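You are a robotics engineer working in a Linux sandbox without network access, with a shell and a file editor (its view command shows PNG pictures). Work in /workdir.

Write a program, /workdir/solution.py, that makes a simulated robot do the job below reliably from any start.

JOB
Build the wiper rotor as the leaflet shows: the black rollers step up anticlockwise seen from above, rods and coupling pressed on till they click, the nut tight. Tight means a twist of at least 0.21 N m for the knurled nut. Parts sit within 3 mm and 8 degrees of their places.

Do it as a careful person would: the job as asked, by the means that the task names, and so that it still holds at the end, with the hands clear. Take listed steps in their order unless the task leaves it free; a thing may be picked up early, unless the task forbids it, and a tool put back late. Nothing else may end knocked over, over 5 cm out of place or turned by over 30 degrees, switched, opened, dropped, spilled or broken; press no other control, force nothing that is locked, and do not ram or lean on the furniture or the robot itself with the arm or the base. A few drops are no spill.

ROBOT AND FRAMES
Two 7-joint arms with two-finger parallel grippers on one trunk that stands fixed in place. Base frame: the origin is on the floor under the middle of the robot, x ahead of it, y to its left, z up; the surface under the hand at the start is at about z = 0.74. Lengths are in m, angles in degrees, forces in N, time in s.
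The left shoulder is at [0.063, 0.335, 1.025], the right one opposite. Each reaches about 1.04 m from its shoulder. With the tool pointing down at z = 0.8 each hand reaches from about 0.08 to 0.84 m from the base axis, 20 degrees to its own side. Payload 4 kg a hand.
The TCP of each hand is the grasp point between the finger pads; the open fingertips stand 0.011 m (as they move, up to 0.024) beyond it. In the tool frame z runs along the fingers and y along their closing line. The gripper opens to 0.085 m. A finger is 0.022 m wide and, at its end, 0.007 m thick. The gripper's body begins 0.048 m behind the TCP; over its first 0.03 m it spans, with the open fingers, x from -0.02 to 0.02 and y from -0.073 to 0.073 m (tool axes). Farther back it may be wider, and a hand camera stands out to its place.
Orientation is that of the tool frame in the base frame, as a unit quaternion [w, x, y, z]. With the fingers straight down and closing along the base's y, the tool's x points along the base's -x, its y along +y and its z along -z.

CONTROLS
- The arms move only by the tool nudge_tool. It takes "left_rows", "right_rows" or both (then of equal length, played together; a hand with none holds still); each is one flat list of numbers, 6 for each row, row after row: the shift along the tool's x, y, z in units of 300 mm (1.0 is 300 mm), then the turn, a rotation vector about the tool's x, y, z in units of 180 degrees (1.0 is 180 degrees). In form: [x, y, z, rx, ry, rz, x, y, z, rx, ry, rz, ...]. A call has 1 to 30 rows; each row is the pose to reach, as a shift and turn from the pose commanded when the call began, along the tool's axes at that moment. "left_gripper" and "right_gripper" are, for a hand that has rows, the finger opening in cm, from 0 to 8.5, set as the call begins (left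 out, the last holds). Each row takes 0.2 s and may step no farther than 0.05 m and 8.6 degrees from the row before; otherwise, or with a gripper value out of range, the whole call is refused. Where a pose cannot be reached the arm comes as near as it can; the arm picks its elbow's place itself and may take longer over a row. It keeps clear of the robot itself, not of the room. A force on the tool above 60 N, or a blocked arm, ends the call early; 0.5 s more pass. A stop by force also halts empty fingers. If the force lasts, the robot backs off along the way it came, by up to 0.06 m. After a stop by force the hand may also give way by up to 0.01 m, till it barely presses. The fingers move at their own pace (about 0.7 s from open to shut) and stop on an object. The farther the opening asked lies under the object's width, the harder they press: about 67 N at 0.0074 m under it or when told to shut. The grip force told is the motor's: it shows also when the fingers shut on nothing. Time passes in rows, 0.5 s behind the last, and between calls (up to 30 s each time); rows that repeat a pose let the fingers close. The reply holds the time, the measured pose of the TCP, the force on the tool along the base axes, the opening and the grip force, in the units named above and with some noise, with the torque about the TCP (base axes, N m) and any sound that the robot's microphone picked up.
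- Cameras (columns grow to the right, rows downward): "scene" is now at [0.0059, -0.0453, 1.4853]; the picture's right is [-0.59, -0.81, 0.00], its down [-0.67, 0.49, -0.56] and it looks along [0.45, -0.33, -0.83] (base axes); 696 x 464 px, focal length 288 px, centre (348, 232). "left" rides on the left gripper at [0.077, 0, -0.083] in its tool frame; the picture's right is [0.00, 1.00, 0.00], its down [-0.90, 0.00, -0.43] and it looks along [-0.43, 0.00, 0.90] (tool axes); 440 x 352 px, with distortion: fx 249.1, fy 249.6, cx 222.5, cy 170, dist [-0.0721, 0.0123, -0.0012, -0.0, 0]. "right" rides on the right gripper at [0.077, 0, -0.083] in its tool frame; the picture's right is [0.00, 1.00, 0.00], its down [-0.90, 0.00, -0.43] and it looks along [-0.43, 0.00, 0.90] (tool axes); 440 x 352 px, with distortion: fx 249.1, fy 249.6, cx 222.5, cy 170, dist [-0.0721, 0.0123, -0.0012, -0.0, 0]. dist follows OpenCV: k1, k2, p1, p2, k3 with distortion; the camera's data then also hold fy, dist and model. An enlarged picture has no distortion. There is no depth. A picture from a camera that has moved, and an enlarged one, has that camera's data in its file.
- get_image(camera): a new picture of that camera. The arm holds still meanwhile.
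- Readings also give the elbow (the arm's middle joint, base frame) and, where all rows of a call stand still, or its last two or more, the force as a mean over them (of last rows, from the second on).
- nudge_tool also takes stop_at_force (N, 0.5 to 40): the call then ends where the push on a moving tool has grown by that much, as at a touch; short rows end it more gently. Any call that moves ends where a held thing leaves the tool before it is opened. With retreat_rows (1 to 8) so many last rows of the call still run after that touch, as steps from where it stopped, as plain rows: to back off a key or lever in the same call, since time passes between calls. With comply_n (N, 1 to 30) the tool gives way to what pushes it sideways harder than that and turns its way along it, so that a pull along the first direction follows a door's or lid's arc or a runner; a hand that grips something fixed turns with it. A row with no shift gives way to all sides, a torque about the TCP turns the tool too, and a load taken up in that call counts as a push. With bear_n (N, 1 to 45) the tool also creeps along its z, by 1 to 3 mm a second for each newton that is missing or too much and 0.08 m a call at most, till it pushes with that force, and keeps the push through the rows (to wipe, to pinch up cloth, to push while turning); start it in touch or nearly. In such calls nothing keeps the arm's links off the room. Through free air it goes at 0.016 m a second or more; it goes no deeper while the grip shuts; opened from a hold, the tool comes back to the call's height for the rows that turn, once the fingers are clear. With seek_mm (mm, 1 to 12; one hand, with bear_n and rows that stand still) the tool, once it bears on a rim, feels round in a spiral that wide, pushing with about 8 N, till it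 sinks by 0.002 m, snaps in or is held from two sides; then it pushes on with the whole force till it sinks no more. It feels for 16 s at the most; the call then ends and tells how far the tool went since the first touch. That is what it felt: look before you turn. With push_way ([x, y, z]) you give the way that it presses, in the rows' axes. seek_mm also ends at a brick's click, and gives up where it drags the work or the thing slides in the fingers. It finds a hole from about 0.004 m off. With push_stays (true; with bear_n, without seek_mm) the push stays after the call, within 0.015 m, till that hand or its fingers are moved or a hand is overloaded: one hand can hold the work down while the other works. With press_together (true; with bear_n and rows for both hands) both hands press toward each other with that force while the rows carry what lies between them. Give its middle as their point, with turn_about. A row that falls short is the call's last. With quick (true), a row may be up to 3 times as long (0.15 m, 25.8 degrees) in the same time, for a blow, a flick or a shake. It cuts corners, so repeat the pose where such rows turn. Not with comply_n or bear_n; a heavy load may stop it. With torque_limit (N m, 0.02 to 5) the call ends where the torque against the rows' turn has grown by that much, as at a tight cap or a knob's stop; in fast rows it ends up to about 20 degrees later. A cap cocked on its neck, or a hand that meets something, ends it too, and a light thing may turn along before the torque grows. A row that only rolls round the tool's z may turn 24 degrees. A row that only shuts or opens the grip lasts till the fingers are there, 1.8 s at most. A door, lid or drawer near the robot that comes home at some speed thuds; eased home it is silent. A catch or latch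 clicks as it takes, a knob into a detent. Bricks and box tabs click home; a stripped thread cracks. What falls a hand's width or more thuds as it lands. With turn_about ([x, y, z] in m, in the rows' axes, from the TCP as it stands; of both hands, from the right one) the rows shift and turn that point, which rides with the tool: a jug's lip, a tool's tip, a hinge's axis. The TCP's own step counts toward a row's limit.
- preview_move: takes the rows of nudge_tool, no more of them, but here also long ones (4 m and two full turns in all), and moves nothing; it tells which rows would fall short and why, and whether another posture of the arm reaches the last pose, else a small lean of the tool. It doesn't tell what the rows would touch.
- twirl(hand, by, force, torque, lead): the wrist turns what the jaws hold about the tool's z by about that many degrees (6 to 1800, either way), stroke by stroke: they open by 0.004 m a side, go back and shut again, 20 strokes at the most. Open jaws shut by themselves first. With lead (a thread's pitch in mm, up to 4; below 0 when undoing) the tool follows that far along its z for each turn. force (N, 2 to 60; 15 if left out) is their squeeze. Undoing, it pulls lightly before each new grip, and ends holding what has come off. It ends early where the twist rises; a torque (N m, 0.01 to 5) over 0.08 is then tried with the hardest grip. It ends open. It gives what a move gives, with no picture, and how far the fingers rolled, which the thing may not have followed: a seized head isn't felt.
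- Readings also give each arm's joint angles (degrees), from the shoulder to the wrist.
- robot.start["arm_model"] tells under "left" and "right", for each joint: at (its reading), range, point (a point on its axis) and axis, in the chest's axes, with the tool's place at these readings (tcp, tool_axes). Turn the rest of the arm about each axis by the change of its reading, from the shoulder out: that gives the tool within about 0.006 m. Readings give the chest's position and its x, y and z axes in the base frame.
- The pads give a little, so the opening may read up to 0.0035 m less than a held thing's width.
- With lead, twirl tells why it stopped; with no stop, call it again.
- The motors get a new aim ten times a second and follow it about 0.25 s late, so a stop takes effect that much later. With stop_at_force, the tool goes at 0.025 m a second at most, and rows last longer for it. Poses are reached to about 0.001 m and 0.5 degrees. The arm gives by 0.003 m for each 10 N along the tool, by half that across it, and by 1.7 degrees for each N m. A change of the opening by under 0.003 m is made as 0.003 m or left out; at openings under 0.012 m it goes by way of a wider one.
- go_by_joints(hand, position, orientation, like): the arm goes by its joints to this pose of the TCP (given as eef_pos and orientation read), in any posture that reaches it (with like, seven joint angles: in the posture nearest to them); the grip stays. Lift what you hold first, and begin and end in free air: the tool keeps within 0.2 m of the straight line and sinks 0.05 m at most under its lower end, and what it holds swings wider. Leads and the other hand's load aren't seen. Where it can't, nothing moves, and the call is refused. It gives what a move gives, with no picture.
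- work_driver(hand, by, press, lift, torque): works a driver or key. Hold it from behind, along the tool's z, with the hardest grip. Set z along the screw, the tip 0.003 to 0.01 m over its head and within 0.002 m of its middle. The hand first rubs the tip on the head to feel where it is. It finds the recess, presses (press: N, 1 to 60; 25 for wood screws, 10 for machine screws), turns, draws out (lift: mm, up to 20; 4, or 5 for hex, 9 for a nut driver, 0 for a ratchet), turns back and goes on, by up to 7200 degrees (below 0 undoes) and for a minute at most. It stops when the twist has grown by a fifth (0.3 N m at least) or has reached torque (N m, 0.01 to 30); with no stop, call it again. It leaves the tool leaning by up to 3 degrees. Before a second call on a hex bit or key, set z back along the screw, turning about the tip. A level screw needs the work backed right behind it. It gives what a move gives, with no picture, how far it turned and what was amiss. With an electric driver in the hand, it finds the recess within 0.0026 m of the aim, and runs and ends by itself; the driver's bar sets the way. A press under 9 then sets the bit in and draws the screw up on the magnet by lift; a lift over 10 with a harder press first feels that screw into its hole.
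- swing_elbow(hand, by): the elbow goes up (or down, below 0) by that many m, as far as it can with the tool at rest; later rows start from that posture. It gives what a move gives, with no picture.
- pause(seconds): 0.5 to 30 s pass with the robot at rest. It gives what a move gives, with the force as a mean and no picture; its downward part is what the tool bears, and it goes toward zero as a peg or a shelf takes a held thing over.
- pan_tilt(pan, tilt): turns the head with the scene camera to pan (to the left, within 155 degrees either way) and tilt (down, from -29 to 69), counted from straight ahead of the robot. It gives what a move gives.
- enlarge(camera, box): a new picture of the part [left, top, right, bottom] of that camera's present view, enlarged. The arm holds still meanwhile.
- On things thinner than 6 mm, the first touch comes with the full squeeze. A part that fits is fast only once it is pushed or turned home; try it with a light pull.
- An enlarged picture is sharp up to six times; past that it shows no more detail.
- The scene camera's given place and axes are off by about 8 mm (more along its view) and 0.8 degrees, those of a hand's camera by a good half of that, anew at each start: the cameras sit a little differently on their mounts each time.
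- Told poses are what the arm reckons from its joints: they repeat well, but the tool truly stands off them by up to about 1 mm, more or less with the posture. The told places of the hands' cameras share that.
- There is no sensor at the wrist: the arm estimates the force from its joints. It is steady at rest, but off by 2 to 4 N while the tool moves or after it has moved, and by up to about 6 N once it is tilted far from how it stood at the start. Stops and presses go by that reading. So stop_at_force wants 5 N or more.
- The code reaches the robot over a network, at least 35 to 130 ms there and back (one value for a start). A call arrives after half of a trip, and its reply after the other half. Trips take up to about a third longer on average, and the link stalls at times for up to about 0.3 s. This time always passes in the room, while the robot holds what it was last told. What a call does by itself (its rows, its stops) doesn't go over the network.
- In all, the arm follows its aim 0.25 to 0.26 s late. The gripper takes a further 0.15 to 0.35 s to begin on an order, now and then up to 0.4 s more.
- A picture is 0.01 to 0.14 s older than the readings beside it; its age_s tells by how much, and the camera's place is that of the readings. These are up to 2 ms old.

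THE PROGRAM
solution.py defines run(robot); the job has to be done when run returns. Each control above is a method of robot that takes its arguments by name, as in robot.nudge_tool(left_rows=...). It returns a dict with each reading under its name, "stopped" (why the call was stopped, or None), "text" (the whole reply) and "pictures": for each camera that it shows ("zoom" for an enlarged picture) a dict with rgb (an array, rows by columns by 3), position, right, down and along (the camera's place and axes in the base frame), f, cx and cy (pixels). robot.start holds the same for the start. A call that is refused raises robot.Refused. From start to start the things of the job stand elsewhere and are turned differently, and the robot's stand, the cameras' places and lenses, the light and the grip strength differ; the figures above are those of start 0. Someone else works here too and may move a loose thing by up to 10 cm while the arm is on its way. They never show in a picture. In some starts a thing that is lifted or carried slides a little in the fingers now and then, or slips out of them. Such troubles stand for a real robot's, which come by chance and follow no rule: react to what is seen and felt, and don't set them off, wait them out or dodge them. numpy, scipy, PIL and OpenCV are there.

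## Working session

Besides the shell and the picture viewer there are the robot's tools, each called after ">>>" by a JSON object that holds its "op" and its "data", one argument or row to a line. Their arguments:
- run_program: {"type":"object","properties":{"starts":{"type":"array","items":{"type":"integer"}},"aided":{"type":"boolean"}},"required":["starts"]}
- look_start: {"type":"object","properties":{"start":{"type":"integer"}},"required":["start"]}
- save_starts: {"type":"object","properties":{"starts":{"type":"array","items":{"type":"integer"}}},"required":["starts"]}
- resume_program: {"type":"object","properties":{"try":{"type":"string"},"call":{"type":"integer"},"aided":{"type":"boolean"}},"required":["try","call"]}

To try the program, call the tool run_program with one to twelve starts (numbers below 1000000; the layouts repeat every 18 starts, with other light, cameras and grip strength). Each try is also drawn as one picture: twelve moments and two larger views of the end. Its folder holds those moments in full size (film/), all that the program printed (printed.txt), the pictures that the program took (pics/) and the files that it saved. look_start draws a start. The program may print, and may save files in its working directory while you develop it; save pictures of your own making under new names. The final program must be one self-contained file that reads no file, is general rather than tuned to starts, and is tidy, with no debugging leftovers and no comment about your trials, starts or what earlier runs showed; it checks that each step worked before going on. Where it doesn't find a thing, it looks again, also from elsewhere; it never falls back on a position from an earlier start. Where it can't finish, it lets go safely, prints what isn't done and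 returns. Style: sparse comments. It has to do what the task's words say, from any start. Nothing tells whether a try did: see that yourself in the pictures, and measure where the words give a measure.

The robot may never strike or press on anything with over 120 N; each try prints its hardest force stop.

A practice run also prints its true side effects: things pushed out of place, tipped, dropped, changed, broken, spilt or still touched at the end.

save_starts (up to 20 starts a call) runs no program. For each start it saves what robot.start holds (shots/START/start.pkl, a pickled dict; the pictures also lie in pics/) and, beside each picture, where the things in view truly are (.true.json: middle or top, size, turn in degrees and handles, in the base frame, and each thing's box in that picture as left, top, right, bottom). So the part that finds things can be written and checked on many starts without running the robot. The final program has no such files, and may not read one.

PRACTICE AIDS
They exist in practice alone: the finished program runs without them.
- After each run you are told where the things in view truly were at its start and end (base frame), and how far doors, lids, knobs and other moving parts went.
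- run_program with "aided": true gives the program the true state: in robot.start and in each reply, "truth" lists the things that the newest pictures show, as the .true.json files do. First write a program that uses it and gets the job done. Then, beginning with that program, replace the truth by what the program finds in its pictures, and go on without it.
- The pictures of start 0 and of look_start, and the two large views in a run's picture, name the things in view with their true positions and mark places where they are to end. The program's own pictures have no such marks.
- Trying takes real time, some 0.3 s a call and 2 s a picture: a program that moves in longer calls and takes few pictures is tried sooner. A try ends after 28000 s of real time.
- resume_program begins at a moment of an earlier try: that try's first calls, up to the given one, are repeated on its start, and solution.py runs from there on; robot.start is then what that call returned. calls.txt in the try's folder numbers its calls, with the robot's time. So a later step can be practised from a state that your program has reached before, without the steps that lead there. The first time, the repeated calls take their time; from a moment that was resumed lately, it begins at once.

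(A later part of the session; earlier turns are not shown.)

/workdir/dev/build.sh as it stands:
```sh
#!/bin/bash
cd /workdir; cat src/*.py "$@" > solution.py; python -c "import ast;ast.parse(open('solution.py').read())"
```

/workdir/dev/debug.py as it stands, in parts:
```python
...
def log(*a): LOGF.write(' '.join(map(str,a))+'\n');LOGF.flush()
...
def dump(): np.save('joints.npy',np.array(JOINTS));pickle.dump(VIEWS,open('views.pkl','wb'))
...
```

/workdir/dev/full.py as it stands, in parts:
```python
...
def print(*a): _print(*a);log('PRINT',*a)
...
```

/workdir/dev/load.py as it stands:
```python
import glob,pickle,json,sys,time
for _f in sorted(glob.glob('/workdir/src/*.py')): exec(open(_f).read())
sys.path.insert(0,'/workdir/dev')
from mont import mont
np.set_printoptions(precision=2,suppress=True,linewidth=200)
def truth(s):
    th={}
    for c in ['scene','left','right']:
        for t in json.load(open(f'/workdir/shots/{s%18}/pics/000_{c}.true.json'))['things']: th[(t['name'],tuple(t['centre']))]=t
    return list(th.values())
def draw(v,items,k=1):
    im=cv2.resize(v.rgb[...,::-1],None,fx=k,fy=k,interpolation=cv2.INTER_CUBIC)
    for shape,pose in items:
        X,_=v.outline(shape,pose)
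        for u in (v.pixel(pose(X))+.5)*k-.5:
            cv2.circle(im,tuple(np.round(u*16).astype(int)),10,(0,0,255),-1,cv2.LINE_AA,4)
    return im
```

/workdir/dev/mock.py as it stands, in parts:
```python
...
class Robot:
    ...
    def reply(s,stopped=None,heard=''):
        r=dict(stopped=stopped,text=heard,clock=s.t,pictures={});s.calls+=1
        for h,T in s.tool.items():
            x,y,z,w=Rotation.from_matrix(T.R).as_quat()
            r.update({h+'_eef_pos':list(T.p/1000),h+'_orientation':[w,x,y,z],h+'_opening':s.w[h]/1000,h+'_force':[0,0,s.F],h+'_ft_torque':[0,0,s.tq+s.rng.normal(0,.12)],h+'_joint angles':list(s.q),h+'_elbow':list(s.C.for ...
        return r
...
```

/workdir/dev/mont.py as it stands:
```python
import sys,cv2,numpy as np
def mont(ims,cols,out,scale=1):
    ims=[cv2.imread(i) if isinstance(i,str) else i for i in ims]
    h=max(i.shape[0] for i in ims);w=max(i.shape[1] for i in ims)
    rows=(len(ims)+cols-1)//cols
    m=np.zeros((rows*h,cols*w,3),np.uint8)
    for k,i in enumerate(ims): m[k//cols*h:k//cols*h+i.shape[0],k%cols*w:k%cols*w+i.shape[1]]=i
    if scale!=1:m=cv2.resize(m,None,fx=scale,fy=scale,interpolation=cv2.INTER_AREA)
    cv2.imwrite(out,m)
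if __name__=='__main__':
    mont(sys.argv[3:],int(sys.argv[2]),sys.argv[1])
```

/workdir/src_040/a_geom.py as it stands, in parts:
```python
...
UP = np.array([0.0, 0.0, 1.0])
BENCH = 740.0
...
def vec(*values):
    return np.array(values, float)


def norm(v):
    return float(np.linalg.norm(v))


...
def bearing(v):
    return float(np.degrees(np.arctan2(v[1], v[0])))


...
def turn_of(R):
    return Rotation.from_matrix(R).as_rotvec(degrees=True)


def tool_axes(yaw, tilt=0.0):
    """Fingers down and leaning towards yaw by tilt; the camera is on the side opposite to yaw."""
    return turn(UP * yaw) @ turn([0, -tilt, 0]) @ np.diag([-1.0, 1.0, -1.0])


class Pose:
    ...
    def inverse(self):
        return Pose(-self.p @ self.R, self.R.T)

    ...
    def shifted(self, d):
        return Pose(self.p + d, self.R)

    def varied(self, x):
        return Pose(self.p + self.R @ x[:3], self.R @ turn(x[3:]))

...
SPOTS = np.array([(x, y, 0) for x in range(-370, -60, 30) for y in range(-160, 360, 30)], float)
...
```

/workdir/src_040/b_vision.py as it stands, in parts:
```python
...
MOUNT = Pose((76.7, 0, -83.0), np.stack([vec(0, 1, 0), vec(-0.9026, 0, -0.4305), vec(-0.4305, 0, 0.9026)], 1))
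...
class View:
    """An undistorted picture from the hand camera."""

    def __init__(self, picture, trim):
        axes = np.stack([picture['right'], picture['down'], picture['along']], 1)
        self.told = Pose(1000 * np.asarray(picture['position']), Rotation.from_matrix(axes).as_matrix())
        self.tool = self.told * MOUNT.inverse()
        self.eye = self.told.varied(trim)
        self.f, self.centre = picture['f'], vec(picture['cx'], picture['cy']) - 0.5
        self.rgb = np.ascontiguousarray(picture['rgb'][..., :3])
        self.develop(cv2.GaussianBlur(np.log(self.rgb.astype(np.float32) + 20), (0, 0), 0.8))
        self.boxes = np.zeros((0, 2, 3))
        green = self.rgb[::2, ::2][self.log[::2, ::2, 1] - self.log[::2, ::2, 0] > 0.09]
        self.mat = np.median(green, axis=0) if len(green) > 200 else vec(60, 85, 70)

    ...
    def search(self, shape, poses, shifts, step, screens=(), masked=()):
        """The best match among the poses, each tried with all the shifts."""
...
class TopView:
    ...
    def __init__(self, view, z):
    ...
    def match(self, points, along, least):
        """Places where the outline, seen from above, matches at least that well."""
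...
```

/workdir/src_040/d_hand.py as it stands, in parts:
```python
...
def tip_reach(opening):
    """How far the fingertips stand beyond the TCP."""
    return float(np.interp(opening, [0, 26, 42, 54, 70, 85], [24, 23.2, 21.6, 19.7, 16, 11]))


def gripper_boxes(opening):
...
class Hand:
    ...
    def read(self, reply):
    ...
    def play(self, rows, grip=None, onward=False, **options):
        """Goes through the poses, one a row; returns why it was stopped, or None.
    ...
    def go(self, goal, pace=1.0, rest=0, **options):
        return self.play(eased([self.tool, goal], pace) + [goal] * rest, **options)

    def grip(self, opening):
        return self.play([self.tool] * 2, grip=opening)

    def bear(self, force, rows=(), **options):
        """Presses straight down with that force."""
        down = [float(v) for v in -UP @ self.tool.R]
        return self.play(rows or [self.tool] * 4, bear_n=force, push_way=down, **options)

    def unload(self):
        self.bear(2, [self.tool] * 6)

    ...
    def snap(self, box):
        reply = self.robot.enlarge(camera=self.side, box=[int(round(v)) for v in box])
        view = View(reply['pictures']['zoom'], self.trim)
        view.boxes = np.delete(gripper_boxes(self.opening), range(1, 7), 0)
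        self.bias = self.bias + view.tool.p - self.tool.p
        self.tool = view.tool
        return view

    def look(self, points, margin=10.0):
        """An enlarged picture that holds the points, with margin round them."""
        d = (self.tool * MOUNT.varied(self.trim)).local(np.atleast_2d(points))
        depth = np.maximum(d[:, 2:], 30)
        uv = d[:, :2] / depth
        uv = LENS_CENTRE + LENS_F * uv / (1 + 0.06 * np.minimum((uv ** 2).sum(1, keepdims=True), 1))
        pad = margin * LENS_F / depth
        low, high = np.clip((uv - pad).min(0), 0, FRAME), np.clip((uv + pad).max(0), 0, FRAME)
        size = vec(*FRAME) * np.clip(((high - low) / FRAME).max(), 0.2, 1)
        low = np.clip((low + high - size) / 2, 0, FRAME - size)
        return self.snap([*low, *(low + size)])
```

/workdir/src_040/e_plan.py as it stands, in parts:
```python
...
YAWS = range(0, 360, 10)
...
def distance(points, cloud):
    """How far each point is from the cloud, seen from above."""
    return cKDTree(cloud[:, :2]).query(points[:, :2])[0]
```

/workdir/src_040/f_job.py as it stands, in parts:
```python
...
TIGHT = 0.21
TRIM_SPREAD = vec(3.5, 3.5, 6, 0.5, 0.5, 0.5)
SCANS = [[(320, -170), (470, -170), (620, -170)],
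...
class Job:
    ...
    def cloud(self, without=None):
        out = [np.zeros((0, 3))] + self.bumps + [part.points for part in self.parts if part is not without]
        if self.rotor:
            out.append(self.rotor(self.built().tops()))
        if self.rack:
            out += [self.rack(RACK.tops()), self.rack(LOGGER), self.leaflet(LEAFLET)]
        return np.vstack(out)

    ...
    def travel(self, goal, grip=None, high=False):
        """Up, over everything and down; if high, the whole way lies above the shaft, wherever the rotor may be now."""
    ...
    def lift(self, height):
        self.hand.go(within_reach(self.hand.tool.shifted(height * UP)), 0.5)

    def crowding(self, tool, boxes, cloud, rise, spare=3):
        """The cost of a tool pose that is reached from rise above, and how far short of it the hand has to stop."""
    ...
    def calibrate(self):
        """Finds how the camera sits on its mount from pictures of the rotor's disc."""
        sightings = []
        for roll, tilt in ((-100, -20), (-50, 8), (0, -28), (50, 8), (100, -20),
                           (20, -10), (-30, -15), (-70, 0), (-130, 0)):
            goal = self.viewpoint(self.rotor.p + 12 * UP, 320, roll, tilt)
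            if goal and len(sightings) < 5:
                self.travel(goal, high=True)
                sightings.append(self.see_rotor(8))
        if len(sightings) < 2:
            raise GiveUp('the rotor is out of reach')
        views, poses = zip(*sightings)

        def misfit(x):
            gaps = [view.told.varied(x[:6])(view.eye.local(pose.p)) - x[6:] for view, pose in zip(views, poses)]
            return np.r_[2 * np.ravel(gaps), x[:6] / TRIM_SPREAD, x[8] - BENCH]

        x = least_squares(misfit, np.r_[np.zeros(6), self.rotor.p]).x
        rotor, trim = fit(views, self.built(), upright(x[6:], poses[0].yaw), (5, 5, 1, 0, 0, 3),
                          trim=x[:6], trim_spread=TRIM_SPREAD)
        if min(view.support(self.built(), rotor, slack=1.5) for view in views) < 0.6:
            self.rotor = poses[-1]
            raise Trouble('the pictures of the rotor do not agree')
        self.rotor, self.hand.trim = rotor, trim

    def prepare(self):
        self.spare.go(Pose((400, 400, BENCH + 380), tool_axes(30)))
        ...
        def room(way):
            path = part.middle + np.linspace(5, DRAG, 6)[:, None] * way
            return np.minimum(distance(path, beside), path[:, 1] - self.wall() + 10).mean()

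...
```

View /tmp/m.png

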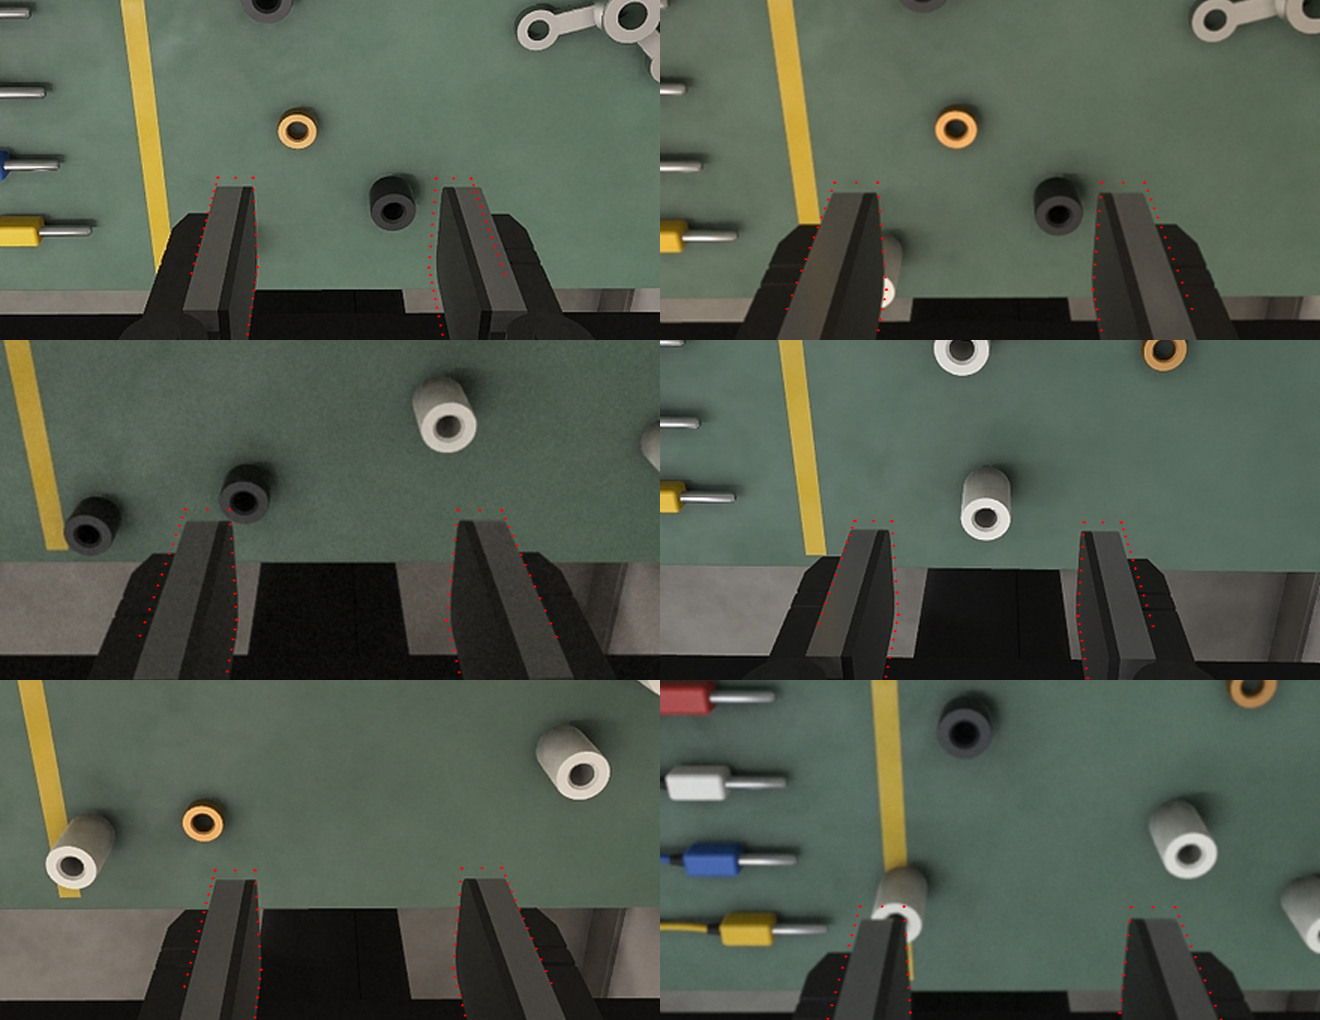

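```bash
cd /workdir; cat > dev/touch.py <<'E'
def _b(self):
    self.prepare();h=self.hand
    spots=self.rack(SPOTS);room=distance(spots,self.cloud())-np.maximum(0,spots[:,0]-560)-np.maximum(0,380-spots[:,0])
    p=spots[room.argmax()];print('spot',p,room.max());out=[]
    for w in (0,22,36,60):
        for tilt in ((0,) if w in(0,60) else (0,18,32,-18,-32)):
            best=(np.inf,None)
            for yaw in YAWS:
                R=tool_axes(yaw,tilt);t=Pose(p-R@(11*np.sign(tilt),0,tip_reach(w)),R)
                c,short=self.crowding(t,gripper_boxes(w),self.cloud(),30)
                if not short: best=min(best,(c,t),key=price)
            t=best[1]
            if t is None: continue
            self.travel(t.shifted(25*UP),grip=w or None)
            h.grip(w);h.snap([110,110,335,290]);h.go(t.shifted(6*UP))
            s=h.play([t.shifted((5-k*0.7)*UP) for k in range(24)],stop_at_force=6)
            h.bear(5)
            out.append((w,tilt,h.opening,h.tool.p.copy(),h.tool.R.copy(),h.bias.copy(),h.force.copy()))
            print(w,tilt,'%.1f'%h.opening,'corner z %.1f'%(h.tool((11*np.sign(tilt),0,tip_reach(h.opening)))[2]-BENCH),'bias z %.1f'%h.bias[2],'F %.0f'%h.force[2])
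            h.snap([110,110,335,290])
            h.unload();self.lift(30)
    pickle.dump(out,open('touch.pkl','wb'))
Job.build=_b
Job.stand_back=lambda self:None
E
dev/build.sh dev/debug.py dev/full.py dev/touch.py
```

```text
(no output)
```

>>> {"op": "run_program", "data": {
  "starts": [159,153]
}}

```text
start 159: the program ran to its end; ended at 273 s after 157 calls; force stops 0; side effects: none; picture: runs/043_start159/film.png
truly, at the start (base frame, m): rotor shaft middle [0.338, -0.35, 0.836], turned -37.0 degrees; thrust ring middle [0.354, 0.018, 0.744], turned 77.0 degrees; short roller middle [0.433, 0.031, 0.75], turned 134.0 degrees; long roller middle [0.536, 0.102, 0.758], turned 9.0 degrees; long roller middle [0.57, -0.069, 0.758], turned 77.0 degrees; thrust ring middle [0.486, 0.01, 0.744], turned -112.0 degrees; long roller middle [0.685, -0.041, 0.758], turned -61.0 degrees; short roller middle [0.308, -0.036, 0.75], turned 175.0 degrees; long roller middle [0.272, 0.064, 0.758], turned 90.0 degrees; thrust ring middle [0.613, -0.121, 0.744], turned -68.0 degrees; long roller middle [0.668, -0.09, 0.758], turned -102.0 degrees; long roller middle [0.6, -0.257, 0.758], turned -62.0 degrees; short roller middle [0.538, -0.26, 0.75], turned -135.0 degrees; top spider middle [0.421, -0.141, 0.75], turned -165.0 degrees; distributor dish middle [0.603, -0.346, 0.747], turned -84.0 degrees; guide rod middle [0.675, -0.235, 0.807], turned -90.0 degrees
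truly, at the end (base frame, m): rotor shaft middle [0.338, -0.35, 0.836], turned -37.0 degrees; thrust ring middle [0.354, 0.018, 0.744], turned 77.0 degrees; short roller middle [0.433, 0.031, 0.75], turned 134.0 degrees; long roller middle [0.536, 0.102, 0.758], turned 9.0 degrees; long roller middle [0.57, -0.069, 0.758], turned 77.0 degrees; thrust ring middle [0.486, 0.01, 0.744], turned -112.0 degrees; long roller middle [0.685, -0.041, 0.758], turned -61.0 degrees; short roller middle [0.308, -0.036, 0.75], turned 175.0 degrees; long roller middle [0.272, 0.064, 0.758], turned 90.0 degrees; thrust ring middle [0.613, -0.121, 0.744], turned -68.0 degrees; long roller middle [0.668, -0.09, 0.758], turned -102.0 degrees; long roller middle [0.6, -0.257, 0.758], turned -62.0 degrees; short roller middle [0.538, -0.26, 0.75], turned -135.0 degrees; top spider middle [0.421, -0.141, 0.75], turned -165.0 degrees; distributor dish middle [0.603, -0.346, 0.747], turned -84.0 degrees; guide rod middle [0.675, -0.235, 0.807], turned -90.0 degrees
spot [ 573.2 -455.1  740. ] 71.34819611863976
0 0 0.0 corner z -5.6 bias z -5.9 F 6
22 0 22.0 corner z -4.6 bias z -5.8 F 6
22 18 22.0 corner z -3.9 bias z -5.0 F 6
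22 32 22.0 corner z -2.4 bias z -3.5 F 6
22 -18 22.0 corner z -5.5 bias z -6.5 F 6
22 -32 22.0 corner z -5.3 bias z -6.4 F 6
36 0 36.0 corner z -5.3 bias z -6.2 F 5
36 18 36.0 corner z -3.5 bias z -4.8 F 5
36 32 36.0 corner z -2.6 bias z -3.8 F 5
36 -18 36.0 corner z -5.3 bias z -6.5 F 5
36 -32 36.0 corner z -5.2 bias z -6.4 F 6
60 0 60.0 corner z -4.9 bias z -5.8 F 6
The rotor is built.

start 153: the program ran to its end; ended at 272 s after 163 calls; force stops 0; side effects: none; picture: runs/043_start153/film.png
truly, at the start (base frame, m): rotor shaft middle [0.606, -0.13, 0.836], turned 164.0 degrees; thrust ring middle [0.477, -0.037, 0.744], turned 111.0 degrees; short roller middle [0.414, -0.277, 0.75], turned -168.0 degrees; long roller middle [0.513, 0.023, 0.758], turned -36.0 degrees; long roller middle [0.352, -0.095, 0.758], turned -115.0 degrees; thrust ring middle [0.631, -0.31, 0.744], turned 45.0 degrees; long roller middle [0.305, -0.174, 0.758], turned -172.0 degrees; short roller middle [0.607, 0.0, 0.75], turned 50.0 degrees; long roller middle [0.477, -0.157, 0.758], turned -152.0 degrees; thrust ring middle [0.429, -0.123, 0.744], turned -146.0 degrees; long roller middle [0.311, 0.049, 0.758], turned 27.0 degrees; long roller middle [0.578, 0.076, 0.758], turned 56.0 degrees; short roller middle [0.408, 0.014, 0.75], turned 63.0 degrees; top spider middle [0.315, -0.305, 0.75], turned 112.0 degrees; distributor dish middle [0.452, -0.466, 0.747], turned 32.0 degrees; guide rod middle [0.675, -0.285, 0.807], turned -90.0 degrees
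truly, at the end (base frame, m): rotor shaft middle [0.606, -0.13, 0.836], turned 164.0 degrees; thrust ring middle [0.477, -0.037, 0.744], turned 111.0 degrees; short roller middle [0.414, -0.277, 0.75], turned -168.0 degrees; long roller middle [0.513, 0.023, 0.758], turned -36.0 degrees; long roller middle [0.352, -0.095, 0.758], turned -115.0 degrees; thrust ring middle [0.631, -0.31, 0.744], turned 45.0 degrees; long roller middle [0.305, -0.174, 0.758], turned -172.0 degrees; short roller middle [0.607, 0.0, 0.75], turned 50.0 degrees; long roller middle [0.477, -0.157, 0.758], turned -152.0 degrees; thrust ring middle [0.429, -0.123, 0.744], turned -146.0 degrees; long roller middle [0.311, 0.049, 0.758], turned 27.0 degrees; long roller middle [0.578, 0.076, 0.758], turned 56.0 degrees; short roller middle [0.408, 0.014, 0.75], turned 63.0 degrees; top spider middle [0.315, -0.305, 0.75], turned 112.0 degrees; distributor dish middle [0.452, -0.466, 0.747], turned 32.0 degrees; guide rod middle [0.675, -0.285, 0.807], turned -90.0 degrees
spot [ 547.9 -382.6  740. ] 95.65720510668405
0 0 0.0 corner z -0.7 bias z -0.5 F 5
22 0 22.1 corner z 0.7 bias z 0.0 F 5
22 18 22.1 corner z 0.4 bias z -0.4 F 5
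22 32 22.1 corner z 0.4 bias z -0.2 F 5
22 -18 22.1 corner z 0.8 bias z 0.1 F 6
22 -32 22.1 corner z 0.9 bias z 0.0 F 5
36 0 36.0 corner z 0.8 bias z -0.1 F 5
36 18 36.0 corner z 0.6 bias z -0.4 F 5
36 32 36.0 corner z 0.3 bias z -0.2 F 7
36 -18 36.0 corner z 0.5 bias z -0.2 F 5
36 -32 36.0 corner z 0.6 bias z -0.0 F 6
60 0 60.1 corner z 0.4 bias z -0.2 F 5
The rotor is built.
```

>>> {"op": "save_starts", "data": {
  "starts": [100,122,124,138,141,148,149,150,151,152,153,154,155,156,157,158,159]
}}

```text
shots/100: start.pkl, pics/000_scene.true.json, pics/000_right.true.json, pics/000_left.true.json
shots/122: start.pkl, pics/000_scene.true.json, pics/000_right.true.json, pics/000_left.true.json
shots/124: start.pkl, pics/000_scene.true.json, pics/000_right.true.json, pics/000_left.true.json
shots/138: start.pkl, pics/000_scene.true.json, pics/000_right.true.json, pics/000_left.true.json
shots/141: start.pkl, pics/000_scene.true.json, pics/000_right.true.json, pics/000_left.true.json
shots/148: start.pkl, pics/000_scene.true.json, pics/000_right.true.json, pics/000_left.true.json
shots/149: start.pkl, pics/000_scene.true.json, pics/000_right.true.json, pics/000_left.true.json
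shots/150: start.pkl, pics/000_scene.true.json, pics/000_right.true.json, pics/000_left.true.json
shots/151: start.pkl, pics/000_scene.true.json, pics/000_right.true.json, pics/000_left.true.json
shots/152: start.pkl, pics/000_scene.true.json, pics/000_right.true.json, pics/000_left.true.json
shots/153: start.pkl, pics/000_scene.true.json, pics/000_right.true.json, pics/000_left.true.json
shots/154: start.pkl, pics/000_scene.true.json, pics/000_right.true.json, pics/000_left.true.json
shots/155: start.pkl, pics/000_scene.true.json, pics/000_right.true.json, pics/000_left.true.json
shots/156: start.pkl, pics/000_scene.true.json, pics/000_right.true.json, pics/000_left.true.json
shots/157: start.pkl, pics/000_scene.true.json, pics/000_right.true.json, pics/000_left.true.json
shots/158: start.pkl, pics/000_scene.true.json, pics/000_right.true.json, pics/000_left.true.json
shots/159: start.pkl, pics/000_scene.true.json, pics/000_right.true.json, pics/000_left.true.json
```

```bash
cd /workdir; cat > dev/t29.py <<'E'
exec(open('/workdir/dev/load.py').read())
for st in (159,153):
    T=pickle.load(open(f'runs/043_start{st}/touch.pkl','rb'))
    A=np.vstack([np.c_[t[4],np.eye(3)] for t in T]);b=np.concatenate([t[5] for t in T])
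    x=np.linalg.lstsq(A,b,rcond=None)[0];print(st,'tool',x[:3],'base',x[3:],'rms',np.std(A@x-b))
    x=np.linalg.lstsq(A[:,:3],b,rcond=None)[0];print('   tool only',x,'rms',np.std(A[:,:3]@x-b))
    print(np.array([np.r_[t[4].T@t[5],bearing(t[4][:,1]),t[1]] for t in T]))
for f in sorted(glob.glob('shots/*/start.pkl'),key=lambda f:int(f.split('/')[1])):
    s=pickle.load(open(f,'rb'));out=[]
    for side in ('right','left'):
        w,x,y,z=s[side+'_orientation'];t=Pose(1000*vec(*s[side+'_eef_pos']),Rotation.from_quat([x,y,z,w]).as_matrix())
        p=s['pictures'][side];v=View(p,np.zeros(6));m=MOUNT.inverse()*t.inverse()*v.told
        out+=[m.p,turn_of(m.R),p['f']]
    print(f.split('/')[1],*out)
E
python dev/t29.py
```

```text
159 tool [-2.62 -0.26  5.44] base [-1.3  -0.43 -0.48] rms 0.13563003782564317
   tool only [-3.44  0.51  6.07] rms 0.39565188428162046
[[  -3.74    0.4     5.91  -99.98    0.  ]
 [  -3.71    0.44    5.81  -99.98    0.  ]
 [  -3.74    0.07    6.42  -90.34   18.  ]
 [  -3.49   -0.09    6.27  -80.45   32.  ]
 [  -3.08    1.22    5.82 -150.05  -18.  ]
 [  -2.82    1.2     5.78 -170.04  -32.  ]
 [  -3.82    0.68    6.22  -99.76    0.  ]
 [  -3.71    0.18    6.26  -90.15   18.  ]
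 [  -3.53   -0.15    6.7   -80.2    32.  ]
 [  -3.22    1.04    5.8  -149.71  -18.  ]
 [  -2.42    0.85    6.06 -170.3   -32.  ]
 [  -3.96    0.33    5.8  -100.33    0.  ]]
153 tool [0.14 0.04 0.09] base [-0.27  1.04 -0.08] rms 0.15571219729970087
   tool only [-0.36 -0.55 -0.  ] rms 0.45706820301562284
[[  -0.55   -0.84    0.45  -99.76    0.  ]
 [  -0.57   -0.94   -0.05 -100.21    0.  ]
 [  -0.7    -0.31    0.69 -130.26   18.  ]
 [   1.04   -0.56   -0.39  -30.03   32.  ]
 [  -0.69   -0.24   -0.33 -150.41  -18.  ]
 [  -0.78    0.04   -0.5  -169.76  -32.  ]
 [  -0.05   -0.88    0.08  -99.87    0.  ]
 [  -0.65   -0.74    0.58 -130.35   18.  ]
 [   0.79   -0.71   -0.23  -30.12   32.  ]
 [  -0.81   -0.16   -0.07 -149.98  -18.  ]
 [  -0.78   -0.18   -0.45 -170.22  -32.  ]
 [  -0.54   -1.03    0.19 -100.21    0.  ]]
0 [0.4  0.68 0.66] [ 0.08 -0.01  0.05] 249.1 [ 0.14 -0.86 -0.74] [ 0.01  0.06 -0.05] 249.1
1 [-0.53  1.08  0.52] [ 0.01  0.02 -0.1 ] 249.1 [ 0.2  -0.11 -1.32] [ 0.    0.08 -0.07] 249.1
2 [-0.15  0.72  0.34] [-0.03 -0.03  0.03] 249.1 [ 0.03 -0.32 -0.42] [-0.03  0.05  0.02] 249.1
3 [ 1.13 -0.09  0.34] [-0.08  0.13  0.08] 249.1 [-0.57 -0.37 -0.84] [-0.08  0.13  0.11] 249.1
4 [0.45 0.89 0.37] [0.07 0.04 0.05] 249.1 [-0.14 -0.6  -0.84] [0.07 0.09 0.02] 249.1
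5 [-1.25 -0.23 -0.06] [ 0.08 -0.01  0.03] 249.1 [ 0.7   0.31 -0.41] [0.02 0.01 0.04] 249.1
6 [ 1.57  0.3  -0.08] [0.09 0.04 0.02] 249.1 [-0.75 -0.25 -1.11] [0.04 0.08 0.08] 249.1
7 [-0.73  0.8   0.32] [-0.01 -0.12  0.06] 249.1 [ 0.5  -0.46 -0.66] [ 0.01 -0.06  0.05] 249.1
8 [-1.2  -0.18  0.07] [ 0.06  0.05 -0.03] 249.1 [ 0.55  0.3  -0.47] [ 0.01  0.08 -0.01] 249.1
9 [-0.75  0.36  0.4 ] [-0.03 -0.1   0.08] 249.1 [ 0.3  -0.32 -0.49] [-0.03 -0.05  0.09] 249.1
10 [-0.8  -1.08 -0.52] [0.   0.07 0.08] 249.1 [ 0.28  0.8  -0.28] [0.04 0.09 0.02] 249.1
11 [ 0.8  -1.08 -0.29] [-0.03 -0.05 -0.05] 249.1 [-0.4   0.48 -0.77] [ 0.02 -0.01  0.01] 249.1
12 [1.12 0.35 0.11] [-0.03 -0.06  0.1 ] 249.1 [-0.6  -0.41 -0.53] [-0.09  0.    0.02] 249.1
13 [-1.4   0.3  -0.25] [ 0.06 -0.01  0.05] 249.1 [ 0.35 -0.01 -0.45] [-0.05  0.06  0.02] 249.1
14 [-1.14 -0.68 -0.44] [ 0.01 -0.07  0.04] 249.1 [ 0.33  0.93 -0.33] [-0.02  0.    0.02] 249.1
15 [ 0.55 -0.76 -0.25] [-0.07  0.08 -0.08] 249.1 [-0.15  0.58 -0.06] [-0.03  0.11 -0.08] 249.1
16 [0.89 0.86 0.3 ] [-0.02  0.02  0.04] 249.1 [-0.45 -0.28 -0.58] [ 0.03 -0.03  0.01] 249.1
17 [0.61 0.44 0.15] [ 0.01 -0.16  0.07] 249.1 [ 0.05 -0.33 -0.77] [ 0.06 -0.09 -0.  ] 249.1
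100 [ 1.4  -0.32 -0.49] [-0.07 -0.02 -0.  ] 249.1 [-0.65  0.21 -0.74] [-0.03 -0.01 -0.04] 249.1
122 [ 0.91 -0.38  4.19] [ 0.08 -0.01 -0.03] 249.1 [-0.6  -0.19 -0.53] [-0.03  0.   -0.06] 249.1
124 [ 0.56 -1.4  -0.62] [0.01 0.01 0.07] 249.1 [-0.65  0.53 -0.41] [-0.05 -0.    0.  ] 249.1
138 [-1.31  0.09  0.27] [ 0.14 -0.03 -0.08] 249.1 [ 0.67  0.17 -0.58] [ 0.09 -0.08 -0.06] 249.1
141 [-0.53  0.76  0.64] [ 0.05 -0.03  0.03] 249.1 [ 0.37 -0.86 -0.74] [-0.01  0.01  0.02] 249.1
148 [1.4  0.58 0.33] [ 0.02  0.08 -0.01] 249.1 [-0.5  -0.42 -0.98] [0.03 0.07 0.03] 249.1
149 [-0.83 -1.09 -0.36] [ 0.08  0.03 -0.05] 249.1 [ 0.4   0.8  -0.51] [-0.01  0.06  0.02] 249.1
150 [-0.2   0.98  0.41] [0.07 0.01 0.01] 249.1 [ 0.02 -0.6  -0.84] [-0.01  0.1   0.05] 249.1
151 [-0.54 -1.13 -0.65] [-0.06 -0.03  0.02] 249.1 [ 0.03  0.62 -0.15] [-0.08 -0.05  0.03] 249.1
152 [ 0.52 -1.35 -0.58] [ 0.01  0.02 -0.01] 249.1 [-0.5   0.8  -0.28] [ 0.1   0.1  -0.01] 249.1
153 [ 0.9  -0.55 -0.48] [-0.11 -0.01 -0.12] 249.1 [-0.45  0.08 -0.4 ] [-0.06  0.01 -0.08] 249.1
154 [ 0.1  -3.24 -0.5 ] [ 0.05  0.06 -0.03] 249.1 [-0.03  0.57 -0.56] [ 0.05  0.06 -0.06] 249.1
155 [0.81 0.31 0.2 ] [0.01 0.05 0.12] 249.1 [-0.4  -0.33 -0.93] [-0.04  0.04 -0.02] 249.1
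156 [ 1.17 -0.85 -0.07] [-0.03 -0.09  0.01] 249.1 [-0.67  0.12 -0.49] [-0.04 -0.04  0.04] 249.1
157 [-0.2   0.76  0.42] [ 0.1  -0.04 -0.  ] 249.1 [ 0.2  -0.51 -1.02] [ 0.01  0.02 -0.  ] 249.1
158 [ 1.   -0.36  0.05] [-0.09 -0.05  0.09] 249.1 [ 0.    0.03 -0.54] [-0.02 -0.02  0.14] 249.1
159 [ 0.1  -1.03  6.21] [ 0.08 -0.01 -0.01] 249.1 [-0.15  0.67 -0.24] [ 0.08 -0.01 -0.05] 249.1
```

```bash
cd /workdir; cat dev/slips.py; grep -n "MOUNT\|\.bias\|View(" src/*.py dev/mock.py | cut -c1-170
```

```text
import glob,re,sys,numpy as np
for f in sorted(glob.glob('/workdir/runs/0*/log.txt')):
    if f[14:17]<(sys.argv[1] if len(sys.argv)>1 else '014'): continue
    t0=None;name='';n=0
    for l in open(f):
        if l.startswith('=='): name=l[3:].split(' cpu')[0]
        m=re.match(r'(\S+) t=([\d.]+) \[([^\]]*)\] F \[[^\]]*\] w ([\d.]+) g (\d+)',l)
        if not m: continue
        t=float(m[2]);p=np.array(m[3].split(),float)
        if re.search(r'grip<(take|pick)',m[1]) and int(m[5])>5: t0,path,last,prev,n=t,0,p,(0,0),n+1;w=m[4];continue
        if t0 is not None:
            path+=np.linalg.norm(p-last);last=p
            if 'left the tool' in l: print(f[14:26],'pick',n,name[:30],m[1][:24],'t %.1f..%.1f path %.0f..%.0f z %.0f'%(prev[0],t-t0,prev[1],path,p[2]-740),'w',w,'thud'*('thud' in l));t0=None
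            else: prev=(t-t0,path)
src/b_vision.py:4:MOUNT = Pose((76.7, 0, -83.0), np.stack([vec(0, 1, 0), vec(-0.9026, 0, -0.4305), vec(-0.4305, 0, 0.9026)], 1))
src/b_vision.py:39:        self.tool = self.told * MOUNT.inverse()
src/c_find.py:67:    top, (points, along), found = TopView(view, BENCH + 12), flat_outline(DISC, 12), []
src/c_find.py:79:    top, found = TopView(view, BENCH + RACK_TOP), []
src/c_find.py:117:            tops[level] = TopView(view, BENCH + level)
src/d_hand.py:100:        self.bias = np.zeros(3)
src/d_hand.py:109:        self.tool = Pose(1000 * vec(*reply[self.side + '_eef_pos']) + self.bias,
src/d_hand.py:165:            hand=self.side, position=[float(v) for v in (goal.p - self.bias) / 1000],
src/d_hand.py:174:        view = View(reply['pictures']['zoom'], self.trim)
src/d_hand.py:176:        self.bias = self.bias + view.tool.p - self.tool.p
src/d_hand.py:182:        d = (self.tool * MOUNT.varied(self.trim)).local(np.atleast_2d(points))
src/f_job.py:187:        tool = within_reach(self.above_shaft(Pose(target - distance * R @ MOUNT.R[:, 2] - R @ MOUNT.p, R)))
src/f_job.py:304:            places = [p for p in places if p and not screened(screens, part.middle[None], p(MOUNT.p))[0]]
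src/f_job.py:320:        for place in [p for p in places if p and screened(screens, tops, p(MOUNT.p)).mean() < 0.45][:3]:
src/f_job.py:398:                eye = self.rotor.local(tool(MOUNT.p)) + rise * UP
src/f_job.py:431:                cost += 3 * built.hides(top, self.rotor.local(tool(MOUNT.p) + 45 * UP))[0]
dev/mock.py:178:        T=s.tool['right'];told=T*MOUNT;E=told.varied(s.trim);u,v=np.meshgrid(np.arange(W)+.5,np.arange(H)+.5)
```

```bash
cd /workdir; python - <<'E'
p='src/b_vision.py';s=open(p).read()
s=s.replace("def __init__(self, picture, trim):","def __init__(self, picture, trim, mount=MOUNT):")
s=s.replace("self.tool = self.told * MOUNT.inverse()","self.tool = self.reckoned = self.told * mount.inverse()")
open(p,'w').write(s)
p='src/d_hand.py';s=open(p).read()
s=s.replace("""        self.bias = np.zeros(3)
        self.trim = np.zeros(6)
""","""        self.mount = MOUNT          # where on the tool the camera is told to be
        self.trim = np.zeros(6)     # how it truly sits, from there
        self.bias = np.zeros(3)     # from the told TCP to the one that goes with the camera's told place
""")
s=s.replace("""        view = View(reply['pictures']['zoom'], self.trim)
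""","""        view = View(reply['pictures']['zoom'], self.trim, self.mount)
        view.reckoned = self.tool.shifted(-self.bias)
""")
s=s.replace("""    def look(self, points, margin=10.0):""","""    def find_mount(self, views):
        \"\"\"Tells the mount's shift, which turns with the tool, from the bias, which is small and nearly level.\"\"\"
        rows = [np.c_[view.reckoned.R, np.eye(3)] for view in views] + [np.diag([0.05, 0.05, 0.05, 0.15, 0.15, 0.6])]
        gaps = [view.told.p - view.reckoned(MOUNT.p) for view in views] + [np.zeros(6)]
        shift, self.bias = np.linalg.lstsq(np.vstack(rows), np.concatenate(gaps), rcond=None)[0].reshape(2, 3)
        self.mount = MOUNT.shifted(shift)
        self.read(self.reply)

    def look(self, points, margin=10.0):""")
s=s.replace("d = (self.tool * MOUNT.varied(self.trim))","d = (self.tool * self.mount.varied(self.trim))")
open(p,'w').write(s)
p='src/f_job.py';s=open(p).read()
s=s.replace("""        self.rotor, self.hand.trim = rotor, trim
""","""        self.rotor, self.hand.trim = rotor, trim
        self.hand.find_mount(views)
""")
s=s.replace("TRIM_SPREAD = vec(3.5, 3.5, 6,","TRIM_SPREAD = vec(3.5, 3.5, 9,")
open(p,'w').write(s)
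E
cat > dev/slips2.py <<'E'
import glob,re,sys,numpy as np
for f in sorted(glob.glob('/workdir/runs/0*/log.txt')):
    if f[14:17] not in('021','025','035','037','038') and f[14:17]<'044': continue
    L=open(f).read().split('\n');name='';prev=None
    for i,l in enumerate(L):
        if l.startswith('=='): name=l[3:].split(' cpu')[0]
        m=re.match(r'(\S+) t=([\d.]+) \[([^\]]*)\] F \[[^\]]*\] w ([\d.]+) g (\d+)',l)
        if not m: continue
        t=float(m[2]);p=np.array(m[3].split(),float)
        if 'left the tool' in l:
            end=None
            for k in L[i:i+200]:
                if k.startswith('=='): break
                g=re.search(r'examine (\S+ \S+) .*-> \((\d+), array\(\[([^\]]*)\]',k)
                if g and g[1].split()[0] in name: end=(int(g[2]),np.array(g[3].replace(',',' ').split(),float));break
            print(f[14:26],name[:12].ljust(12),m[1][:18].ljust(18),'z %3.0f'%(p[2]-740),'dxy %3.0f dz %4.0f dt %.1f'%(np.linalg.norm((p-prev[1])[:2]),p[2]-prev[1][2],t-prev[0]),
                  end and 'rest %3d went %3.0f'%(end[0],np.linalg.norm((end[1]-p)[:2])))
        prev=(t,p)
E
python dev/slips2.py | sort -k5
```

```text
025_start20/ knurled nut  play<go<lift       z  53 dxy   0 dz   25 dt 1.3 rest   0 went   4
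025_start24/ white roller play<go<lift       z  64 dxy   1 dz   24 dt 1.3 rest   0 went  14
035_start122 top spider   play<grip<pick     z  42 dxy   2 dz    6 dt 1.9 None
035_start122 top spider   play<grip<pick     z  42 dxy   3 dz    6 dt 1.6 None
035_start114 white roller play<go<travel     z  67 dxy   0 dz    4 dt 0.7 rest   0 went   8
021_start5/l thrust ring  play<go<travel     z  75 dxy   1 dz   24 dt 1.3 rest   0 went  30
037_start134 thrust ring  play<go<travel     z  78 dxy   0 dz   27 dt 1.4 rest   0 went  13
021_start1/l thrust ring  play<go<travel     z  85 dxy   0 dz   32 dt 1.4 rest   0 went   6
025_start27/ white roller play<go<travel     z  92 dxy   1 dz   27 dt 1.3 rest  90 went  26
021_start5/l knurled nut  play<go<travel     z  93 dxy   0 dz   36 dt 1.5 rest   0 went  33
037_start134 top spider   play<go<travel     z  93 dxy   1 dz   35 dt 1.4 None
037_start124 white roller play<go<travel     z  96 dxy   0 dz   43 dt 5.6 rest  90 went  69
025_start25/ thrust ring  play<go<travel     z 126 dxy   0 dz   75 dt 1.6 rest   0 went  17
025_start13/ thrust ring  play<go<insert     z 143 dxy   0 dz  -24 dt 2.0 None
021_start13/ thrust ring  play<go<travel     z 166 dxy   1 dz   84 dt 1.3 rest   0 went  51
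021_start5/l white roller play<go<travel     z 167 dxy   0 dz   79 dt 1.3 rest   0 went  15
035_start120 knurled nut  play<go<travel     z 224 dxy   1 dz  146 dt 1.8 rest 180 went  87
037_start125 black roller play<go<travel     z 226 dxy   0 dz  147 dt 1.7 rest   0 went  98
038_start147 white roller play<go<travel     z 230 dxy   1 dz  143 dt 1.8 rest  90 went 159
025_start24/ thrust ring  play<go<travel     z 232 dxy   1 dz  181 dt 2.3 rest   0 went  96
037_start134 distributor  play<go<travel     z  50 dxy   0 dz    2 dt 0.7 rest   0 went   2
021_start1/l coupling     jump<travel<carry  z  82 dxy  55 dz   -5 dt 3.4 rest   0 went  22
035_start112 guide rod B  jump<travel<carry  z 230 dxy 197 dz    2 dt 3.4 rest  90 went  75
021_start25/ guide rod A  jump<travel<carry  z 231 dxy  83 dz    0 dt 2.0 rest  90 went 118
025_start20/ guide rod B  play<go<lift       z 171 dxy   1 dz   45 dt 1.3 None
035_start121 guide rod B  play<go<lift       z 172 dxy   0 dz   45 dt 1.2 None
035_start120 guide rod C  play<go<lift       z 172 dxy   0 dz   45 dt 1.3 None
038_start143 guide rod B  play<go<lift       z 172 dxy   0 dz   45 dt 1.3 None
021_start17/ guide rod C  play<go<lift       z 172 dxy   0 dz   46 dt 1.4 None
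035_start121 guide rod B  play<go<lift       z 172 dxy   1 dz   44 dt 1.3 None
038_start144 guide rod B  play<go<lift       z 172 dxy   1 dz   45 dt 1.1 None
021_start25/ guide rod A  play<go<lift       z 173 dxy   0 dz   46 dt 1.2 rest  90 went 226
037_start128 guide rod B  play<go<lift       z 173 dxy   1 dz   46 dt 1.4 None
035_start112 guide rod C  play<go<travel     z 162 dxy   0 dz   90 dt 8.4 rest  90 went  44
038_start138 black roller jump<travel<carry  z  77 dxy  20 dz    0 dt 4.5 rest   0 went   6
035_start121 knurled nut  jump<travel<carry  z  78 dxy 120 dz   -1 dt 1.6 rest 180 went  91
021_start20/ white roller jump<travel<carry  z  87 dxy   1 dz    0 dt 2.1 rest  90 went  33
037_start128 white roller jump<travel<carry  z  87 dxy  36 dz   -0 dt 1.6 rest   0 went   9
025_start1/l white roller jump<travel<carry  z  96 dxy  11 dz   -0 dt 5.9 rest  90 went 145
021_start1/l white roller jump<travel<carry  z 229 dxy   0 dz    0 dt 0.6 rest  90 went  35
025_start25/ thrust ring  jump<travel<carry  z 230 dxy 126 dz    0 dt 1.5 None
038_start146 black roller jump<travel<carry  z 234 dxy  58 dz    4 dt 1.5 rest  90 went  10
035_start120 black roller jump<travel<carry  z 234 dxy 132 dz    4 dt 1.9 rest   0 went  20
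021_start13/ thrust ring  jump<travel<carry  z 237 dxy  96 dz    7 dt 1.7 None
037_start129 thrust ring  jump<travel<carry  z 238 dxy 114 dz    8 dt 1.9 rest   0 went  26
025_start20/ distributor  play<go<travel     z 112 dxy   0 dz   66 dt 1.3 rest   0 went  10
035_start117 distributor  play<go<travel     z 236 dxy   1 dz  164 dt 2.1 rest 180 went 171
```

```bash
cd /workdir; python - <<'E'
import json,glob
for f in sorted(glob.glob('runs/040_start152/pics/*_zoom.json'),key=lambda f:int(f.split('/')[-1].split('_')[0]))[-42:]:
    j=json.load(open(f));print(f.split('/')[-1][:-10],[round(1000*v) for v in j['position']],j['along'],j['f'])
E
```

```text
1258 [385, -170, 1213] [-0.3021, -0.0044, -0.9533] 405.3
1259 [385, -170, 1213] [-0.3023, -0.0046, -0.9533] 406.0
1261 [535, -169, 1213] [-0.3025, -0.0041, -0.9532] 405.3
1262 [535, -169, 1213] [-0.3022, -0.0042, -0.9533] 406.0
1264 [685, -170, 1213] [-0.3032, 0.0016, -0.9529] 405.3
1265 [685, -170, 1213] [-0.3028, 0.0016, -0.953] 406.0
1267 [662, 28, 1214] [-0.2745, 0.0193, -0.9614] 405.3
1268 [662, 28, 1214] [-0.2747, 0.0196, -0.9613] 406.0
1270 [514, 30, 1213] [-0.3016, 0.0051, -0.9534] 405.3
1271 [514, 30, 1213] [-0.3021, 0.0049, -0.9533] 406.0
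1273 [364, 30, 1213] [-0.3015, 0.0045, -0.9534] 405.3
1274 [364, 30, 1213] [-0.302, 0.0042, -0.9533] 406.0
1276 [365, -330, 1213] [-0.3018, 0.0009, -0.9534] 405.3
1277 [365, -330, 1213] [-0.3018, 0.0005, -0.9534] 406.0
1279 [515, -330, 1212] [-0.3023, -0.0003, -0.9532] 405.3
1280 [514, -330, 1212] [-0.3019, -0.0003, -0.9533] 406.0
1282 [665, -330, 1213] [-0.3025, 0.0, -0.9532] 405.3
1283 [665, -330, 1213] [-0.3024, 0.0, -0.9532] 406.0
1285 [788, 248, 1074] [0.2966, 0.2384, -0.9248] 1020.8
1290 [827, 110, 1032] [0.0246, 0.6749, -0.7375] 971.3
1294 [662, 319, 1032] [0.6583, -0.1198, -0.7432] 1023.2
1296 [658, -78, 1069] [-0.0082, -0.0048, -1.0] 1228.0
1298 [715, -143, 1048] [-0.2369, 0.2578, -0.9367] 1226.4
1300 [648, 66, 1030] [0.0527, -0.5673, -0.8218] 1192.9
1302 [813, -40, 1056] [-0.2194, -0.0826, -0.9722] 1221.8
1306 [791, -194, 1032] [-0.2443, 0.4855, -0.8393] 1195.5
1310 [694, 60, 1032] [0.1443, -0.5199, -0.842] 1191.5
1312 [757, -136, 1051] [-0.3364, -0.0919, -0.9372] 1226.4
1314 [756, -277, 1027] [-0.335, 0.4757, -0.8133] 1175.5
1316 [673, -156, 1068] [-0.0044, -0.0115, -0.9999] 1228.0
1318 [833, -76, 1058] [-0.1942, -0.0636, -0.9789] 1233.4
1322 [804, -229, 1034] [-0.1941, 0.4963, -0.8462] 1188.6
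1326 [718, 29, 1033] [0.1439, -0.5194, -0.8424] 1188.6
1328 [714, -69, 1049] [-0.3253, -0.1264, -0.9371] 1239.7
1330 [730, -210, 1028] [-0.3884, 0.4352, -0.8122] 1182.7
1332 [628, 45, 1027] [0.0198, -0.5812, -0.8135] 1175.5
1334 [815, -129, 1048] [-0.3394, -0.0898, -0.9364] 1226.4
1336 [775, -281, 1032] [-0.2911, 0.4837, -0.8254] 1207.9
1338 [704, -18, 1032] [-0.0091, -0.5612, -0.8276] 1192.9
1340 [756, -75, 1035] [-0.4723, -0.174, -0.8641] 1225.9
1343 [627, -124, 1069] [-0.0039, 0.0072, -1.0] 1239.7
1345 [626, 23, 1027] [0.0016, -0.5808, -0.814] 1175.5
```

```bash
cd /workdir/runs/040_start152/pics; python ../../../dev/mont.py /tmp/m.png 3 1264_zoom.png 1267_zoom.png 1268_zoom.png 1270_zoom.png 1285_zoom.png 1294_zoom.png
```

```text
(no output)
```

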